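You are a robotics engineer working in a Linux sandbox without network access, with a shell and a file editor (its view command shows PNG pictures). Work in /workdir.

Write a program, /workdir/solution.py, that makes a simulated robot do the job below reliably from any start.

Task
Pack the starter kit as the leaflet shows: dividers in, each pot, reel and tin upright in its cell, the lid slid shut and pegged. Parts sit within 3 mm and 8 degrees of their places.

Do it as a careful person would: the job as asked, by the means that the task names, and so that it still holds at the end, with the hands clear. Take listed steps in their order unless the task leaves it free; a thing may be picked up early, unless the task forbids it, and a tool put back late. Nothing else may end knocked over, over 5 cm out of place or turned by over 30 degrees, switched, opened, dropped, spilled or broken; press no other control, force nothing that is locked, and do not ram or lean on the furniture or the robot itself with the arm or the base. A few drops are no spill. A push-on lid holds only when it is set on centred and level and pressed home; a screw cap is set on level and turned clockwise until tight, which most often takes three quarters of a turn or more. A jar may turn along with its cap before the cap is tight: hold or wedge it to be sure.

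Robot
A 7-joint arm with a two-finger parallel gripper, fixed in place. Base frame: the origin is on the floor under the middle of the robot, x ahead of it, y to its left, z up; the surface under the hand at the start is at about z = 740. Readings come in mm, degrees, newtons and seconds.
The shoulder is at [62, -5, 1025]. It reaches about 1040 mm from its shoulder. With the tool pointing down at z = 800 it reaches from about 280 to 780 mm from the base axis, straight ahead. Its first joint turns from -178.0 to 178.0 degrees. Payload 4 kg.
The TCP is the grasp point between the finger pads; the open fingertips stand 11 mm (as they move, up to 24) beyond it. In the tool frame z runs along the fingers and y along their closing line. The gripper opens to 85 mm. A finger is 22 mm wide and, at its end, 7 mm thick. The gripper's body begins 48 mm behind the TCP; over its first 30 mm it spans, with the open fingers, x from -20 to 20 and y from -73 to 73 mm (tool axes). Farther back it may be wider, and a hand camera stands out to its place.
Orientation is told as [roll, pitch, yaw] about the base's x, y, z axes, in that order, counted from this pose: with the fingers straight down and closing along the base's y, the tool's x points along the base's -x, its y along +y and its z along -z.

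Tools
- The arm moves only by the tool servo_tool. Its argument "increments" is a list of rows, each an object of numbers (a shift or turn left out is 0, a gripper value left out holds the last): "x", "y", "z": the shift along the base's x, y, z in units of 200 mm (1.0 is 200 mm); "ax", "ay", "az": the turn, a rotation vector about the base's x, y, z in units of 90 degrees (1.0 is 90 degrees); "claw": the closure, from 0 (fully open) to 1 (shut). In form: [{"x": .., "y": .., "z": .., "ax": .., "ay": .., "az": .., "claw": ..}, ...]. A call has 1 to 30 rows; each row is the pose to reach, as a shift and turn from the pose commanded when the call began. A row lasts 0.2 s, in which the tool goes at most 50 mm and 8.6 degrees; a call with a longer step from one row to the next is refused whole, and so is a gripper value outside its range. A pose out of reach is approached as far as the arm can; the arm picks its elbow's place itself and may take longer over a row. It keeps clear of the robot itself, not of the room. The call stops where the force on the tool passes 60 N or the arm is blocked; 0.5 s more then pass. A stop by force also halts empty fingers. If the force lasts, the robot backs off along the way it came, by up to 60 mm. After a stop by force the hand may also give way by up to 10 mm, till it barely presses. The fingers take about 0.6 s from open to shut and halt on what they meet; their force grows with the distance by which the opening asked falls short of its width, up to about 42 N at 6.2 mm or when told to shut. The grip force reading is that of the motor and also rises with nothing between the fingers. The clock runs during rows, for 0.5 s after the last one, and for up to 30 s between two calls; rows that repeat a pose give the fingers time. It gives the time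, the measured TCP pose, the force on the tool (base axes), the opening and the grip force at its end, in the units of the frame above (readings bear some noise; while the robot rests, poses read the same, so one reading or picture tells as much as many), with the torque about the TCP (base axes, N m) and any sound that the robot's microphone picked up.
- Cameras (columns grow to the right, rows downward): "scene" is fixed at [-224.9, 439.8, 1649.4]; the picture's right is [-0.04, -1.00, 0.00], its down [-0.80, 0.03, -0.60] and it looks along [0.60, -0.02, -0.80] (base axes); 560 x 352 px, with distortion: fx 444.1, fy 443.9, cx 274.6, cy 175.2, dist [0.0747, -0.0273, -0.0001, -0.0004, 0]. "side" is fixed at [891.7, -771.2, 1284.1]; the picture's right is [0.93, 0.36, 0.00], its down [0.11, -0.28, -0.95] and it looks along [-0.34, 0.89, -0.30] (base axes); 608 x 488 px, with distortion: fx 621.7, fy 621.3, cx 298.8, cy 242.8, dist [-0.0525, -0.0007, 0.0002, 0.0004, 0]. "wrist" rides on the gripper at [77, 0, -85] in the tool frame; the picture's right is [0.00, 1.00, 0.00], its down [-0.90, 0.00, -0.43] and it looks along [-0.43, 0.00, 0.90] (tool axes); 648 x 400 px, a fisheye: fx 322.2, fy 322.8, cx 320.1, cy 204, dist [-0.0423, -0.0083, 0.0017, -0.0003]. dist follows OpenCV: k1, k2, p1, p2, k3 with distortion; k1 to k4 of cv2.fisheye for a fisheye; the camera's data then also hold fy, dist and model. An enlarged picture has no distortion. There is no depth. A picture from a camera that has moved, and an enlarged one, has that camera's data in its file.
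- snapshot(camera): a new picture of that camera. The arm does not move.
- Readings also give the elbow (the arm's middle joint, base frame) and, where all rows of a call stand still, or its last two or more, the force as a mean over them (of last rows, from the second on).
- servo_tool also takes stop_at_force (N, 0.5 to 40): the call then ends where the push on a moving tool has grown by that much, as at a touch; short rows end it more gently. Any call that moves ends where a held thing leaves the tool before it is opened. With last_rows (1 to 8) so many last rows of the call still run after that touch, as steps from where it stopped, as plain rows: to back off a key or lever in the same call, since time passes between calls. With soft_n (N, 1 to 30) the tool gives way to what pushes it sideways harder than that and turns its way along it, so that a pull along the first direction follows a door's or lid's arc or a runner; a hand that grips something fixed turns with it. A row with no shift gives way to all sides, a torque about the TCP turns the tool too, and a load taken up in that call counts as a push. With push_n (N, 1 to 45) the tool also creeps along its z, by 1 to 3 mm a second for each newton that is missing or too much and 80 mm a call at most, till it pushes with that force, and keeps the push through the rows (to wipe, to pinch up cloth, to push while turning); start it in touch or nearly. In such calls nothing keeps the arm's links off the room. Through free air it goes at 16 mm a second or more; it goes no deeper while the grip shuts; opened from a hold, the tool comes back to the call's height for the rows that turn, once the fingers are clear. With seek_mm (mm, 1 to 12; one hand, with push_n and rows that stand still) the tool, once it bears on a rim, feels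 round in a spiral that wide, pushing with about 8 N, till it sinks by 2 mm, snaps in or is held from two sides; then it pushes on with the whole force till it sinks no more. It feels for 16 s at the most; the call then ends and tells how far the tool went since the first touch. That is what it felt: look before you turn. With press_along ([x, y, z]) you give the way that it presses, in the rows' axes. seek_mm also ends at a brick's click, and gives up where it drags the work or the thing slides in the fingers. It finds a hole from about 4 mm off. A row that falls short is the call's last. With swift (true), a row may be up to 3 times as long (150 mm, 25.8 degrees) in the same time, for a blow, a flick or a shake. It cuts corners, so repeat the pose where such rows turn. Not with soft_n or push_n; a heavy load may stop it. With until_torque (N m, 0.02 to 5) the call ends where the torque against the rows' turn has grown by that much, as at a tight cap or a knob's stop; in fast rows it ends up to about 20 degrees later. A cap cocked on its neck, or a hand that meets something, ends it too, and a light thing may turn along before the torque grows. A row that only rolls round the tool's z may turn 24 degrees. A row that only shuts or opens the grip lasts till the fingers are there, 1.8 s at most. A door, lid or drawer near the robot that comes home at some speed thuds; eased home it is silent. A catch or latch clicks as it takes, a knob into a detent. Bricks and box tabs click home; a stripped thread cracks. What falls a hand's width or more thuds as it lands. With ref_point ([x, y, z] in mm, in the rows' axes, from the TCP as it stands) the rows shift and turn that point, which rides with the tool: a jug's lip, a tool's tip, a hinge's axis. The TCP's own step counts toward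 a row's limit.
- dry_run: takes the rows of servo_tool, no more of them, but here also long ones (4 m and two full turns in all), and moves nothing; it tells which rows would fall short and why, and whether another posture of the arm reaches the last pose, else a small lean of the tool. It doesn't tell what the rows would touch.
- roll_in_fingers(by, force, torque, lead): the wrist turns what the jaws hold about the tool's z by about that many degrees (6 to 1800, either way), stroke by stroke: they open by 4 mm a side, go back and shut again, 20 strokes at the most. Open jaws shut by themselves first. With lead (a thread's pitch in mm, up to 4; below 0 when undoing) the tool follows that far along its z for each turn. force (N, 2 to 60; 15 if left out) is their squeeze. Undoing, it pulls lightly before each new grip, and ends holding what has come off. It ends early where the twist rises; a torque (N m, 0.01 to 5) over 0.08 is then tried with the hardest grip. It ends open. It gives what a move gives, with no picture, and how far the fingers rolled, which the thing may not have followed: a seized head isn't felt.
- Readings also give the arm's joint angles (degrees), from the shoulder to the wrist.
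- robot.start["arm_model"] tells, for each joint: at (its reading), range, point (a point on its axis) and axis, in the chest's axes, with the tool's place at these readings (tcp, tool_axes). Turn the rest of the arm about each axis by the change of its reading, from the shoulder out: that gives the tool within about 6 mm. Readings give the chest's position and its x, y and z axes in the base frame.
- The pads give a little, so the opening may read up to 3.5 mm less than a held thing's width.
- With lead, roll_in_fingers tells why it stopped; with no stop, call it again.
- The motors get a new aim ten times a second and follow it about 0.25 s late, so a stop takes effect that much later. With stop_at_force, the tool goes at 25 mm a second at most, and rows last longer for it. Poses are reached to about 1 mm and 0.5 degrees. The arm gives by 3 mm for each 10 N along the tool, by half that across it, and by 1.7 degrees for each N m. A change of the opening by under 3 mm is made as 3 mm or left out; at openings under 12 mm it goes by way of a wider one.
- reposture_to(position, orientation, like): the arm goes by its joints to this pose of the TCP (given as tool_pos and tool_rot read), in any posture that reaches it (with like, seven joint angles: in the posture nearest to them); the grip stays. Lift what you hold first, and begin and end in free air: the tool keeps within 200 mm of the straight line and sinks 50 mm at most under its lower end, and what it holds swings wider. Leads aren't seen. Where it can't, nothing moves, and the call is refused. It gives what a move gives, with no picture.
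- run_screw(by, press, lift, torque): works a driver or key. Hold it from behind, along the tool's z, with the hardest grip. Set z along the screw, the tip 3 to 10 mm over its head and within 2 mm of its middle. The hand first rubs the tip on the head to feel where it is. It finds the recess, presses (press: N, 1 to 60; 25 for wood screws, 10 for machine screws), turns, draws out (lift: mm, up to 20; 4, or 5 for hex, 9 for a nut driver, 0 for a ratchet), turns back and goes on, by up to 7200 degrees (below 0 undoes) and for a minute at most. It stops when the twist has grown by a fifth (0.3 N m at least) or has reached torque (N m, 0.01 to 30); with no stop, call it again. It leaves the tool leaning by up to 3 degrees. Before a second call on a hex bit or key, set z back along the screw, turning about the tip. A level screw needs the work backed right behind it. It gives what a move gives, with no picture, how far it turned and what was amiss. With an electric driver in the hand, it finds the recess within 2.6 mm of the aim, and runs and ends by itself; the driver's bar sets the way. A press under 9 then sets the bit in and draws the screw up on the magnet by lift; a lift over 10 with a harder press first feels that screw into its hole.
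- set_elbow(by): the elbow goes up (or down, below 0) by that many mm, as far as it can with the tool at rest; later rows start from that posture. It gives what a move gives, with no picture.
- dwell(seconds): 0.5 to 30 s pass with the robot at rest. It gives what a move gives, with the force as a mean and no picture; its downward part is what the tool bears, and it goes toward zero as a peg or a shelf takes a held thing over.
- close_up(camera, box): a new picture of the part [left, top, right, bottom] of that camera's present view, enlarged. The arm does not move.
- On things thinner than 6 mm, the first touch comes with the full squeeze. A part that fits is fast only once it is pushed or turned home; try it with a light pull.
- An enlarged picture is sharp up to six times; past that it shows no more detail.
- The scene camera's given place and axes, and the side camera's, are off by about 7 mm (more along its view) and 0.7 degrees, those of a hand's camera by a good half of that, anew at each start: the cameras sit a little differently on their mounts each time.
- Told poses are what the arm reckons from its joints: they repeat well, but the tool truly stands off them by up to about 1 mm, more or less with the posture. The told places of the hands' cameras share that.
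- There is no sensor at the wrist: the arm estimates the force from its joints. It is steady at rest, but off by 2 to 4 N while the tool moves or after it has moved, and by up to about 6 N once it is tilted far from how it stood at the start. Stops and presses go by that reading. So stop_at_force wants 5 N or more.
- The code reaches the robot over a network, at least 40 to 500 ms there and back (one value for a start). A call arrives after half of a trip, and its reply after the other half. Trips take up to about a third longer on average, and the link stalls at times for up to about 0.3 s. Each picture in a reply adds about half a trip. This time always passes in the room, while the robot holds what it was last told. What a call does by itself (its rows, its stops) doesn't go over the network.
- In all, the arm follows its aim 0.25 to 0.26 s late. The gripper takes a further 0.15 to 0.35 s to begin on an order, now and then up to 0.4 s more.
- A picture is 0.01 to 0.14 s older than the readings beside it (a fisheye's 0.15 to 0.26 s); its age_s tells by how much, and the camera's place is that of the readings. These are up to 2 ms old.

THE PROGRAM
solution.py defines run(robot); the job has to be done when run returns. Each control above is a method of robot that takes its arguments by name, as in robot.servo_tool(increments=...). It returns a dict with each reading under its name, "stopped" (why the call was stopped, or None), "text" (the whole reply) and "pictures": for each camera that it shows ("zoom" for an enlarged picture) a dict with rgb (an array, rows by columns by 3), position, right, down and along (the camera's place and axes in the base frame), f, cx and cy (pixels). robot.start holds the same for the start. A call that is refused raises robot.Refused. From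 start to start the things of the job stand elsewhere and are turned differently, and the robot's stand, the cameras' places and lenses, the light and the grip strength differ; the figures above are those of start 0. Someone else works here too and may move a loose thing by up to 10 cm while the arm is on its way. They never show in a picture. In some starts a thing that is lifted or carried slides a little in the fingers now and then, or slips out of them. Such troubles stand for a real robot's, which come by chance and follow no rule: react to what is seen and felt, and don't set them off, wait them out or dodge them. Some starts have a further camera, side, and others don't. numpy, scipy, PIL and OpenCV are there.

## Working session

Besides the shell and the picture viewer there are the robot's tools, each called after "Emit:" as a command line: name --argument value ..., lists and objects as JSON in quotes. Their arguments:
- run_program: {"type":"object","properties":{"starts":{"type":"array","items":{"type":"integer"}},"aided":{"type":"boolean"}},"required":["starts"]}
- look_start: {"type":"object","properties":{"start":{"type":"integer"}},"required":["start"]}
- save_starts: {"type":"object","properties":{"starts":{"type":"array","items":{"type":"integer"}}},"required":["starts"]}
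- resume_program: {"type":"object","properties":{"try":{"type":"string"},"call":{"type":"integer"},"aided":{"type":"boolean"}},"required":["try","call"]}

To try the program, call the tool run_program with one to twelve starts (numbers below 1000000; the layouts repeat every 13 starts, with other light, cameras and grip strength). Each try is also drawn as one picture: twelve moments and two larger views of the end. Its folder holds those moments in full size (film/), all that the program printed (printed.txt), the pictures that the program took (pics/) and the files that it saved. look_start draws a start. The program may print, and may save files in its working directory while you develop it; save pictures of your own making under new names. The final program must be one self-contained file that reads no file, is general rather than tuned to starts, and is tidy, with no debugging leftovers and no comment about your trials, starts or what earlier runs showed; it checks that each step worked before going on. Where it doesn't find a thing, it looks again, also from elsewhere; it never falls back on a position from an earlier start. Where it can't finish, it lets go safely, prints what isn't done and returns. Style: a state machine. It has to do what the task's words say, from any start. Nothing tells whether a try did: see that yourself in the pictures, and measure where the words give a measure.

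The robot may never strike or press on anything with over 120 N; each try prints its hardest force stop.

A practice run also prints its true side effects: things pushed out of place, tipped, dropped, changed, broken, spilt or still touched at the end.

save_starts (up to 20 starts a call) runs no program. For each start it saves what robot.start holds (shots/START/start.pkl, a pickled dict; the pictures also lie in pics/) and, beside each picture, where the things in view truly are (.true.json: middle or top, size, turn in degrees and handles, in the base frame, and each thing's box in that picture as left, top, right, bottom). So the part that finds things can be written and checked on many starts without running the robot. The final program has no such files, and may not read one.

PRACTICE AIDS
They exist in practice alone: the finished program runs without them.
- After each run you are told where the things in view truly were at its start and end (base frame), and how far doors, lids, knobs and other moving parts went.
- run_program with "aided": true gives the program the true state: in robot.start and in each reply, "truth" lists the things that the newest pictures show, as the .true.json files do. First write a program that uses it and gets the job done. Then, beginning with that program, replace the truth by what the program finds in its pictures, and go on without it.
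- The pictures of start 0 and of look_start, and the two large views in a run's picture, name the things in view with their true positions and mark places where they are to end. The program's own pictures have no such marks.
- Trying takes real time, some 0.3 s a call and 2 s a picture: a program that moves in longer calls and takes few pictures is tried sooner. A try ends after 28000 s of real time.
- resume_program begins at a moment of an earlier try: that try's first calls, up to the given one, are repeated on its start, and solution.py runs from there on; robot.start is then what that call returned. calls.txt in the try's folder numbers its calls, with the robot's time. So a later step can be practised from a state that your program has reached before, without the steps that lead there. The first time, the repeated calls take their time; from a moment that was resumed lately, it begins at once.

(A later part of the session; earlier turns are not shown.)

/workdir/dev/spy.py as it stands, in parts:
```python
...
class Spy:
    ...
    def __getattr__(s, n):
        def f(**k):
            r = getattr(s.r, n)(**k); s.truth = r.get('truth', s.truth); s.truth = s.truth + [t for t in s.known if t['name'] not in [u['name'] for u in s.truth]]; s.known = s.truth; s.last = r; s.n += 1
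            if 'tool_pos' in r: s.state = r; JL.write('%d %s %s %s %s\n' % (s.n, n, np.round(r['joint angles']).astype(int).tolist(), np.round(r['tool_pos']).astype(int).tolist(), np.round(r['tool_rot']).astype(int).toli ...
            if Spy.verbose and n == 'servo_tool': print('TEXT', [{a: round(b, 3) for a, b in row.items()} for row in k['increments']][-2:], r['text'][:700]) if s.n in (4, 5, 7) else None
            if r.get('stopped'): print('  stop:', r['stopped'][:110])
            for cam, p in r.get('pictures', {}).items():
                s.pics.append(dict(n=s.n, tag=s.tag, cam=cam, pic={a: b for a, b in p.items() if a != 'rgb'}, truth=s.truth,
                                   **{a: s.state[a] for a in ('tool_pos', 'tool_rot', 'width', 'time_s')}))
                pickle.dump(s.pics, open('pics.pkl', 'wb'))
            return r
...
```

```bash
cd /workdir && ls -d runs/046*; cut -c1-100 runs/046*/joints.txt | sed 's/servo_tool//' | head -48; cut -c1-140 runs/046*/log.txt | grep "lift\|aside\|short \[\|Trouble"
```

```text
runs/046_start4207
1  [58, 47, -20, 78, 17, 58, 118] [257, 521, 839] [0, 0, 20]
2  [58, 45, -21, 77, 16, 61, 119] [257, 521, 866] [0, 0, 20]
3  [52, 47, -20, 66, 6, 73, 114] [292, 520, 900] [0, 9, 2]
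4  [52, 47, -20, 64, 5, 74, 113] [295, 521, 904] [0, 10, 0]
6  [40, 41, -28, 85, 0, 51, 124] [283, 508, 895] [16, 12, 6]
7  [12, 49, -53, 110, -8, 17, 152] [262, 489, 881] [42, 9, 15]
8  [-7, 79, -68, 125, 21, -6, 159] [242, 467, 866] [68, 1, 20]
9  [-8, 87, -63, 124, 38, -9, 151] [240, 465, 826] [70, 0, 20]
10  [-8, 90, -61, 123, 41, -9, 152] [240, 465, 804] [70, 0, 20]
11 set_elbow [29, 62, -7, 124, 74, -66, 98] [240, 465, 804] [70, 0, 20]
13  [33, 64, -8, 122, 70, -65, 98] [230, 492, 794] [70, 0, 20]
14  [33, 64, -8, 122, 70, -65, 98] [230, 492, 794] [70, 0, 20]
15  [33, 61, -8, 123, 70, -64, 96] [230, 491, 813] [70, 0, 20]
16  [32, 55, -9, 125, 72, -62, 92] [231, 491, 850] [70, 0, 20]
17  [34, 50, -7, 124, 73, -60, 95] [234, 493, 866] [67, -9, 24]
18  [40, 43, -4, 121, 78, -51, 110] [246, 499, 865] [52, -31, 42]
19  [46, 39, 0, 116, 88, -43, 121] [258, 504, 866] [26, -43, 75]
20  [51, 36, 3, 110, 104, -37, 129] [268, 509, 866] [-2, -41, 113]
21  [58, 36, 8, 103, 122, -38, 134] [280, 514, 865] [-17, -27, 144]
22  [63, 37, 11, 95, 141, -42, 141] [292, 518, 865] [-19, -12, 170]
23  [66, 40, 11, 86, 156, -49, 153] [304, 522, 865] [-14, -1, -164]
24  [67, 44, 9, 76, 168, -58, 169] [317, 526, 865] [-5, 2, -137]
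25  [66, 46, 5, 70, 175, -63, 175] [320, 528, 865] [-1, 0, -125]
26 set_elbow [66, 46, 5, 70, 175, -63, 175] [320, 529, 865] [-1, 1, -125]
27  [66, 44, 5, 67, 175, -68, 175] [321, 528, 906] [-1, 1, -125]
28  [66, 40, 5, 71, 176, -66, 175] [315, 520, 922] [-1, 2, -124]
29 set_elbow [66, 40, 5, 71, 176, -66, 175] [315, 520, 922] [-1, 2, -124]
30  [66, 38, 5, 67, 176, -73, 175] [315, 520, 963] [-1, 2, -124]
31  [66, 40, 5, 68, 176, -70, 175] [315, 523, 938] [0, 2, -124]
32 set_elbow [66, 40, 5, 68, 176, -70, 175] [316, 523, 938] [0, 2, -124]
33  [66, 39, 5, 64, 176, -76, 175] [315, 522, 978] [0, 2, -124]
34  [68, 35, 7, 68, 176, -74, 175] [309, 513, 991] [0, 4, -124]
35 set_elbow [68, 35, 7, 68, 176, -74, 175] [309, 513, 991] [0, 4, -124]
36  [68, 34, 7, 62, 176, -80, 175] [309, 514, 1031] [0, 4, -124]
37  [68, 36, 7, 65, 176, -75, 175] [310, 518, 990] [0, 3, -124]
38 set_elbow [68, 36, 7, 65, 176, -75, 175] [310, 518, 990] [0, 3, -124]
39  [68, 36, 7, 60, 176, -82, 175] [310, 518, 1031] [0, 3, -124]
40  [68, 32, 7, 65, 176, -78, 175] [302, 506, 1040] [-1, 5, -124]
41 set_elbow [68, 32, 7, 65, 176, -78, 175] [302, 506, 1040] [-1, 5, -124]
42  [68, 31, 7, 58, 176, -86, 175] [302, 506, 1080] [-1, 5, -124]
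43  [68, 33, 7, 64, 176, -79, 175] [305, 512, 1032] [0, 4, -124]
44  [68, 34, 7, 64, 176, -79, 175] [306, 513, 1022] [0, 4, -124]
45 set_elbow [68, 34, 7, 64, 176, -79, 175] [306, 513, 1022] [0, 4, -124]
46  [68, 34, 7, 57, 176, -86, 175] [306, 513, 1062] [0, 4, -124]
[0 530s] resume lift 529.8
[1 531s] == lift short divider
[5 535s] lift 22.3 lean 70 4 30.0 [-35.    0.   33.9] [0.0, 0.0, -1.0]
[15 551s] == put_aside short divider
[15 551s] aside [306.7 497.2 740. ] [0.0, 0.0, 1.0] lean 0
[26 567s] short [-3.7  1.2 71.6] [ 1.   0.3 -4.7] [ 65.8  46.3   5.   70.4 175.1 -62.8 175.2] (np.float64(595.258473289586), 55.153943788716
[29 571s] short [  49.1  103.2 -178.5] [-16.6  10.6  -7.8] [ 66.3  40.5   5.3  70.9 175.7 -66.5 175. ] (np.float64(503.199740812249), 57.639
[29 571s] Trouble: the arm fell short of its goal.
[30 573s] == put_aside short divider
[30 573s] aside [306.7 497.2 740. ] [0.0, 0.0, 1.0] lean 0
[32 576s] short [ -8.5  -4.4 144.7] [ 2.  -0.7 -3.9] [ 66.5  40.3   5.3  68.  176.1 -69.8 175. ] (np.float64(595.258473289586), 55.153943788
[35 580s] short [  44.9   95.1 -109.4] [-15.5   9.5  -7.6] [ 67.9  35.2   7.2  67.6 175.6 -73.7 175.1] (np.float64(503.19974081224893), 57.6
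[35 580s] Trouble: the arm fell short of its goal.
[36 582s] == put_aside short divider
[36 582s] aside [306.7 497.2 740. ] [0.0, 0.0, 1.0] lean 0
[38 585s] short [-13.7  -9.6 196.6] [ 2.8 -1.3 -3.9] [ 67.7  36.5   7.   65.3 175.5 -75.4 175. ] (np.float64(595.258473289586), 55.153943788
[41 589s] short [ 39.9  87.4 -60.3] [-14.3   9.   -7.5] [ 68.1  31.5   7.   65.  176.  -78.5 174.9] (np.float64(503.199740812249), 57.639647
[41 589s] Trouble: the arm fell short of its goal.
[42 591s] == put_aside short divider
[42 591s] aside [306.7 497.2 740. ] [0.0, 0.0, 1.0] lean 0
[45 595s] short [-18.3 -14.3 228.7] [ 3.5 -1.7 -3.6] [ 67.9  34.2   6.9  63.5 176.1 -78.7 174.8] (np.float64(595.258473289586), 55.153943788
```

```bash
cd /workdir; ls; wc -l src/*; cat build.sh; cat src/c_arm.py
```

```text
__pycache__
build.sh
dev
lg.sh
mont.py
pics
runs
shots
solution.py
src
src_022
start0
tr.sh
v
    13 src/a_head.py
    93 src/b_geom.py
   175 src/c_arm.py
   356 src/d_view.py
   254 src/e_shapes.py
   102 src/f_scene.py
   278 src/g_find.py
   252 src/g_hunt.py
   223 src/h_hand.py
   796 src/i_job.py
  2542 total
#!/bin/bash
# usage: build.sh [driver]  (no driver: the final program)
cd /workdir
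if [ -z "$1" ]; then cat src/*.py | grep -v '  #D$' > solution.py; else cat src/*.py dev/spy.py dev/helpers.py dev/$1.py > solution.py; fi
python -m py_compile solution.py && wc -l solution.py

# ---------------------------------------------------------------- the arm

UPPER_ARM, FOREARM, WRIST_TO_TCP = 421.0, 314.0, 310.0
FULL_OPENING = 85.0
OUT_OF_REACH = "out of reach"


def tip_length(opening):
    """How far the fingertips stand beyond the TCP."""
    return float(np.sqrt(57.2 ** 2 - (opening / 2 - 5.5) ** 2) - 32.7)


def pinch(point, yaw, tilt, width, depth, offset=0.0):
    """The hand's pose with its pads on the point, depth behind their tips and offset from their middle."""
    return Pose(point, hand_axes(yaw, tilt)) @ Pose((offset, 0, depth - tip_length(width)))


def tips_above(pose, opening, z):
    """The hand's pose, raised as far as needed to keep the fingertips above z."""
    corners = [(x, y * (opening / 2 + 7.5), tip_length(opening)) for x in (-11, 11) for y in (-1, 1)]
    return pose.raised(max(0.0, z - pose(corners)[:, 2].min()))


def slant(pose):
    """The cost of holding the hand like this: it is best with its fingers down and their closing line level."""
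    lean = angle_between(pose.R[:, 2], -Z)
    return np.inf if lean > 73 else lean / 20 + abs(angle_between(pose.R[:, 1], Z) - 90) / 8


class Arm:
    """Moves the arm by servo_tool and keeps its last readings."""

    def __init__(self, robot):
        self.robot = robot
        model = robot.start["arm_model"]
        self.shoulder = np.array(robot.start["chest position"]) + [*model["point"][0][:2], 0.0]
        self.read(robot.start)
        self.aim = self.pose

    def read(self, reply):
        axes = Rotation.from_euler("xyz", reply["tool_rot"], degrees=True).as_matrix()
        self.pose = Pose(reply["tool_pos"], axes @ FINGERS_DOWN)
        self.joints = np.array(reply["joint angles"])
        self.width = reply["width"]
        self.force = np.array(reply["force"])
        self.stopped = reply["stopped"]

    def azimuth(self, p):
        return heading(p - self.shoulder)

    def radius(self, p):
        return float(np.hypot(*(p - self.shoulder)[:2]))

    def around(self, radius, azimuth, z):
        return np.array([*(self.shoulder + radius * direction(azimuth))[:2], z])

    def posture(self, pose):
        """Shoulder-to-wrist distance, wrist bend and last joint's angle, with the elbow up."""
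        along = pose.R[:, 2]
        span = pose.p - WRIST_TO_TCP * along - self.shoulder
        reach = np.linalg.norm(span)
        cosine = (UPPER_ARM ** 2 + reach ** 2 - FOREARM ** 2) / (2 * UPPER_ARM * reach)
        lift = np.degrees(np.arccos(np.clip(cosine, -1, 1)))
        elbow = UPPER_ARM * turn(lift * unit(np.cross(span, Z))) @ unit(span)
        hinge = unit(np.cross(along, span - elbow))
        spin = np.degrees(np.arctan2(np.cross(pose.R[:, 1], hinge) @ along, pose.R[:, 1] @ hinge))
        return reach, angle_between(span - elbow, along), spin

    def reaches(self, pose):
        reach, bend, spin = self.posture(pose)
        return 270 < reach < 722 and 18 < bend < 110 and abs(spin) < 158

    def strain(self, pose):
        """0 for an easy pose, about 1.5 at the edge of what the arm reaches."""
        reach, bend, spin = self.posture(pose)
        return max(0, (340 - reach) / 45, (reach - 700) / 15, (45 - bend) / 13, (bend - 95) / 10,
                   (abs(spin) - 128) / 20)

    def route(self, start, goal, polar=False):
        """The way from start to goal as a function of 0..1; the last joint keeps off its stop."""
        leans = [turn_vector(swing(-Z, pose.R[:, 2])) for pose in (start, goal)]
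        yaws = [heading((turn(-lean) @ pose.R @ FINGERS_DOWN)[:, 0])
                for lean, pose in zip(leans, (start, goal))]
        sweep = wrap(self.azimuth(goal.p) - self.azimuth(start.p))
        expected = self.posture(goal)[2] - self.posture(start)[2] + sweep
        twist = wrap(yaws[1] - yaws[0])
        if abs(twist) > 20:
            twist = expected + wrap(twist - expected)

        def pose_at(s):
            p = start.p + s * (goal.p - start.p)
            if polar:
                p = self.around((1 - s) * self.radius(start.p) + s * self.radius(goal.p),
                                self.azimuth(start.p) + s * sweep, p[2])
            return Pose(p, turn((1 - s) * leans[0] + s * leans[1]) @ hand_axes(yaws[0] + s * twist))
        return pose_at

    def steps(self, start, goal, step, polar=False):
        """Poses from start to goal, at most step apart, eased in and out on longer ways."""
        pose_at = self.route(start, goal, polar)
        probes = [pose_at(s) for s in np.linspace(0, 1, 9)]
        rows = 8 * max(max(np.linalg.norm(b.p - a.p) / step,
                           np.linalg.norm(turn_vector(b.R @ a.R.T)) / min(7.5, step))
                       for a, b in zip(probes, probes[1:]))
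        weights = np.ones(int(rows) + 1)
        if step > 10 and rows > 1:
            weights = np.r_[0.4, weights, 0.4]
        return [pose_at(s) for s in np.cumsum(weights) / weights.sum()]

    def follow(self, poses, opening=None, **options):
        """Runs through the poses. True if it was not stopped."""
        for chunk in np.array_split(np.arange(len(poses)), (len(poses) + 29) // 30):
            rows = []
            for index in chunk:
                shift = (poses[index].p - self.aim.p) / 200
                twist = turn_vector(poses[index].R @ self.aim.R.T) / 90
                rows.append(dict(zip(("x", "y", "z", "ax", "ay", "az"), map(float, [*shift, *twist]))))
                if opening is not None:
                    rows[-1]["claw"] = float(np.clip(1 - opening / FULL_OPENING, 0, 1))
            reply = self.robot.servo_tool(increments=rows, **options)
            self.read(reply)
            if OUT_OF_REACH in reply["text"] and self.misses(poses[chunk[-1]], 2, 1):
                self.stopped = self.stopped or OUT_OF_REACH
                print('reach', [line for line in reply["text"].split("\n") if OUT_OF_REACH in line][0][-130:])  #D
            if self.stopped:
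                self.aim = self.pose
                return False
            self.aim = poses[chunk[-1]]
        return True

    def line(self, *goals, step=30.0, **options):
        """Goes through the goals in straight lines. True if it was not stopped."""
        poses = [self.aim]
        for goal in goals:
            poses += self.steps(poses[-1], goal, step)
        return self.follow(poses[1:], **options)

    def misses(self, goal, shift, twist):
        return (np.linalg.norm(self.pose.p - goal.p) > shift
                or np.linalg.norm(turn_vector(self.pose.R @ goal.R.T)) > twist)

    def settle(self):
        """In free air the arm stands close to its aim: keeps the remembered aim from drifting."""
        miss = self.pose.p - self.aim.p
        twist = turn_vector(self.pose.R @ self.aim.R.T)
        share = 1.0 if self.misses(self.aim, 2.5, 1.5) else 0.25
        self.aim = Pose(self.aim.p + share * miss, turn(share * twist) @ self.aim.R)

    def open_to(self, opening):
        self.follow([self.aim], opening=opening)

    def raise_elbow(self):
        self.read(self.robot.set_elbow(by=300))

    def unwind(self):
        """Turns the hand on the spot till the last joint is mid-range."""
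        twists = np.linspace(0, self.joints[6], 2 + int(abs(self.joints[6]) / 7.5))
        self.follow([self.aim @ level((0, 0, 0), twist) for twist in twists[1:]])

    def twisted(self):
        """Has the elbow swung out, or the wrist bent the other way?"""
        return abs(self.joints[2]) > 25 or self.joints[5] < 0

    def straighten(self):
        """High in free air: brings the joints back to their plain posture."""
        angles = Rotation.from_matrix(self.aim.R @ FINGERS_DOWN).as_euler("xyz", degrees=True)
        plain = [self.azimuth(self.aim.p), 10, 0, 90, 0, 60, 0]
        try:
            self.read(self.robot.reposture_to(position=self.aim.p.tolist(), orientation=angles.tolist(), like=plain))
            self.aim = self.pose
            print('repostured', self.joints)  #D
        except self.robot.Refused:
            print('reposture refused', self.joints, traceback.format_exc()[-300:])  #D
            self.raise_elbow()
```

```bash
cd /workdir; cat src/h_hand.py
```

```text
# ---------------------------------------------------------------- moving, looking and gripping

CRUISE = 865.0
WIDE = (124, 0, 524, 300)
NEAR = (144, 0, 504, 300)


class Hand:
    """The arm with its camera, in the scene: moves that keep clear, looks and grips."""

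    def __init__(self, robot, scene):
        self.robot, self.scene, self.arm = robot, scene, Arm(robot)
        self.mount = np.zeros(6)
        self.tone = None
        self.held = self.held_width = self.grip = None
        self.failed_grasps = []

    def picture(self, window=NEAR):
        reply = self.robot.close_up(camera="wrist", box=list(window))
        view = View(reply["pictures"]["zoom"], self.arm.pose, self.arm.width)
        view.correct(self.mount)
        if self.tone is not None:
            view.balance(self.tone)
        return view

    def balls(self, opening):
        balls = hand_balls(opening)
        return balls if self.held is None else np.vstack([balls, bulk_balls(self.held.shape.bulk, self.grip)])

    def rank(self, options, opening, but=(), want=8.0, least=1.0):
        """Takes options of (cost, hand poses, anything more), adds costs for tight room and awkward reach,
        and sorts them. Those that can't be taken are left out."""
        options = [option for option in options if all(self.arm.reaches(pose) for pose in option[1])]
        if not options:
            return []
        poses = [pose for option in options for pose in option[1]]
        gaps = clearance(poses, hand_balls(opening), self.scene.obstacles([self.held, *but]))
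        present = self.arm.posture(self.arm.aim)[2]
        ranked = [(cost + max(0, want - gap) + max(map(self.arm.strain, poses))
                   + abs(self.arm.posture(poses[0])[2] - present) / 300, poses, *more)
                  for (cost, poses, *more), gap in zip(options, gaps.reshape(len(options), -1).min(1))
                  if gap >= least]
        return sorted(ranked, key=lambda option: option[0])

    def choose(self, what, options, opening, **rules):
        ranked = self.rank(options, opening, **rules)
        if not ranked:
            raise Trouble(f"no room or reach to {what}")
        return ranked[0][1:]

    def lifted(self, pose, height):
        """The pose at this height or above, drawn in as the reach asks and tilted out as the wrist does."""
        pose, outward = pose.at_height(max(height, pose.p[2])), direction(self.arm.azimuth(pose.p))
        while self.arm.posture(pose)[0] > 724 and self.arm.radius(pose.p) > 300:
            pose = pose.shifted(-4 * outward)
        while self.arm.posture(pose)[1] > 115 and pose.R[:, 2] @ outward < 0.3:
            pose = Pose(pose.p, turn(2 * np.cross(outward, Z)) @ pose.R)
        return pose

    def way_to(self, goal, opening, height, step):
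        """The lowest way across that keeps clear of all known things, as poses from over the hand to over the goal."""
        arm = self.arm
        balls = self.balls(max(arm.width, opening or 0))
        bodies = self.scene.obstacles([self.held])
        ways = []
        for rise, radius in itertools.product((0, 30, 80, 160), (None, 560, 460)):
            stops = [self.lifted(pose, height + rise) for pose in (arm.aim, goal)]
            if radius:
                stops[1:1] = [pose.shifted(min(0, radius - arm.radius(pose.p)) * direction(arm.azimuth(pose.p)))
                              for pose in stops]
            across = stops[:1] + [pose for a, b in zip(stops, stops[1:]) for pose in arm.steps(a, b, step, polar=True)]
            gaps = clearance(across[1:], balls, bodies)
            gap = min(gaps.min(), 12) - 5 * any(arm.strain(pose) > 2.4 for pose in across[1:])
            if gap >= min(12, gaps[0] - 1, gaps[-1] - 1) > 5:
                return across
            ways.append((gap, across))
        gap, across = max(ways, key=lambda way: way[0])
        if gap < 2:
            raise Trouble("no free way")
        return across

    def travel(self, goal, opening=None, height=CRUISE, again=True):
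        """Goes up, round and down to the goal. If the arm falls short, it straightens out and tries once more."""
        arm = self.arm
        step = 40 if self.held is None else 24
        first, *across = self.way_to(goal, opening, height, step)
        if opening is not None and np.linalg.norm(first.p - arm.aim.p) > 3:
            self.must(arm.line(first, step=20) or arm.stopped == OUT_OF_REACH)
        up, down = arm.steps(arm.aim, first, 0.65 * step), arm.steps(across[-1], goal, 0.65 * step)
        self.must(arm.follow(up + across + down, opening) or arm.stopped == OUT_OF_REACH)
        if arm.twisted():
            if arm.pose.p[2] > 1050:
                arm.straighten()
            else:
                arm.raise_elbow()
        if arm.misses(goal, 5, 3):
            print('short', arm.pose.p - goal.p, turn_vector(arm.pose.R @ goal.R.T), arm.joints, arm.posture(goal))  #D
            arm.aim = arm.pose
            if not again:
                raise Trouble("the arm fell short of its goal")
            self.withdraw()
            if arm.twisted():
                self.travel(self.high_over(arm.azimuth(arm.pose.p)), again=False)
            self.travel(goal, opening, height, again=False)
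        arm.settle()

    def high_over(self, azimuth, tilt=22.0):
        return Pose(self.arm.around(465, azimuth, 1100), hand_axes(azimuth - 180, tilt))

    def must(self, arrived):
        self.check_hold()
        if not arrived:
            raise Trouble(f"stopped on the way: {self.arm.stopped}")

    def check_hold(self):
        if self.held is not None and (self.arm.width < self.held_width - 2.5
                                      or "left the tool" in (self.arm.stopped or "")):
            part, self.held = self.held, None
            part.pose = self.arm.pose @ self.grip
            part.doubt()
            part.pose = None
            raise Trouble(f"the {part.name} slipped out of the fingers")

    def go(self, *goals, step=20.0):
        self.must(self.arm.line(*goals, step=step))

    def feel(self, *goals, force=8.0, step=5.0):
        """Goes through the goals slowly. True if it met something on the way."""
        arrived = self.arm.line(*goals, step=step, stop_at_force=force)
        self.check_hold()
        return not arrived

    def look_at(self, point, distance, opening=None, tilt=10, yaw=None, window=NEAR):
        """Takes a picture of the point, with the hand as near to this tilt and yaw as the arm can."""
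        sight = CAMERA(distance * unit(np.array([0, -0.17, 1])))
        options = [(abs(lean - tilt) / 5 + (0 if yaw is None else abs(wrap(turned - yaw)) / 20),
                    [Pose(point - hand_axes(turned, lean) @ sight, hand_axes(turned, lean))])
                   for turned in range(0, 360, 20) for lean in range(-20, 70, 10)]
        (pose,), = self.choose("look", options, opening or self.arm.width, want=25, least=12)
        self.travel(pose, opening)
        return self.picture(window)

    def take(self, part, grasp, width):
        """From near the grasp: goes to it and grips the part."""
        self.failed_grasps.append(grasp)
        if self.feel(grasp, force=10, step=8):
            print(' met', (grasp.inv() @ self.arm.pose).p, self.arm.force)  #D
            if np.linalg.norm(self.arm.pose.p - grasp.p) > 4:
                raise Trouble(f"met something on the way to the {part.name}")
            self.go(self.arm.aim.raised(1))
        opening = self.arm.width
        self.arm.open_to(0)
        print('take', part.name, self.arm.width, (grasp.inv() @ self.arm.pose).p)  #D
        if not 0.87 * width - 2 < self.arm.width < width + 2:
            self.arm.open_to(opening)
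            raise Trouble(f"the fingers did not close on the {part.name}")
        self.failed_grasps.pop()
        grip = self.arm.pose.inv() @ part.pose
        self.held, self.held_width, part.handled = part, self.arm.width, True
        self.grip = grip.shifted(-grip(part.shape.centre)[1] * Y)

    def measure_grip(self, play):
        """Finds in a picture how the held part sits in the fingers, in case it has slid."""
        shape, views = self.held.shape, [self.picture()]
        pose, share = fit(shape, search(shape, self.arm.pose @ self.grip, views, play), views, np.maximum(play, 0.3))
        d = self.grip.inv() @ self.arm.pose.inv() @ pose; print(' in hand', '%.2f' % share, d.p.round(2).tolist(), turn_vector(d.R).round(2).tolist())  #D
        if share < 0.4:
            raise Trouble(f"the {self.held.name} has shifted in the fingers")
        self.grip = self.arm.pose.inv() @ pose

    def rise(self, by, step=10.0):
        """Goes up, as far as the arm reaches."""
        goal = self.lifted(self.arm.aim, self.arm.aim.p[2] + by)
        self.must(self.arm.line(goal, step=step) or self.arm.stopped == OUT_OF_REACH)

    def withdraw(self):
        self.rise(max(40, CRUISE + 60 * (self.held is None) - self.arm.aim.p[2]), step=20)
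        self.arm.settle()

    def holding_at(self, pose):
        """The pose of the hand that brings the held part to this pose."""
        return pose @ self.grip.inv()

    def release(self, play):
        part, self.held = self.held, None
        part.pose = self.arm.pose @ self.grip
        self.arm.open_to(self.arm.width + play)

    def set_down(self, pose, play):
        """Carries the held part till the hand is at the pose or the part stands, lets go and rises."""
        self.travel(self.lifted(pose, pose.p[2] + 20))
        self.feel(pose, force=7)
        if self.arm.pose.p[2] > pose.p[2] + 15:
            self.scene.reserved += [body.placed(pose @ self.grip) for body in self.held.shape.bulk]
            raise Trouble(f"met something where the {self.held.name} was to go")
        self.release(play)
        self.rise(35)

    def drag(self, part, top, shift):
        """Sets the shut fingertips on this point of the part and draws it along. False if there is no room."""
        tips = [pinch(top, self.scene.box.yaw + yaw, tilt, 0, 0) for yaw in range(0, 360, 30) for tilt in (0, 20)]
        options = self.rank([(slant(tip), [tip, tip.shifted(shift)]) for tip in tips], 0, but=[part], least=0.3)
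        if options:
            tip, _ = options[0][1]
            print('drag', shift, top)  #D
            self.travel(tip.raised(15), opening=0)
            self.feel(tip.raised(-6), force=6, step=2)
            print(' touch', self.arm.pose.p - tip.p, self.arm.force)  #D
            self.go(self.arm.aim.raised(-0.5), self.arm.aim.raised(-0.5).shifted(shift), step=2)
            print(' dragged', self.arm.pose.p - tip.p, self.arm.force)  #D
            self.rise(30)
        return bool(options)

    def press(self, pose, force, start=10.0):
        """Presses down with shut fingers, from start above the pose. Returns how far above it they stay."""
        self.travel(pose.raised(start), opening=0, height=pose.p[2] + 45)
        self.feel(pose.raised(-force / 3 - 3), force=force, step=2)
        height = self.arm.pose.p[2] - pose.p[2]
        print('press', height, self.arm.force, self.arm.stopped)  #D
        self.rise(45 - height, step=20)
        return height
```

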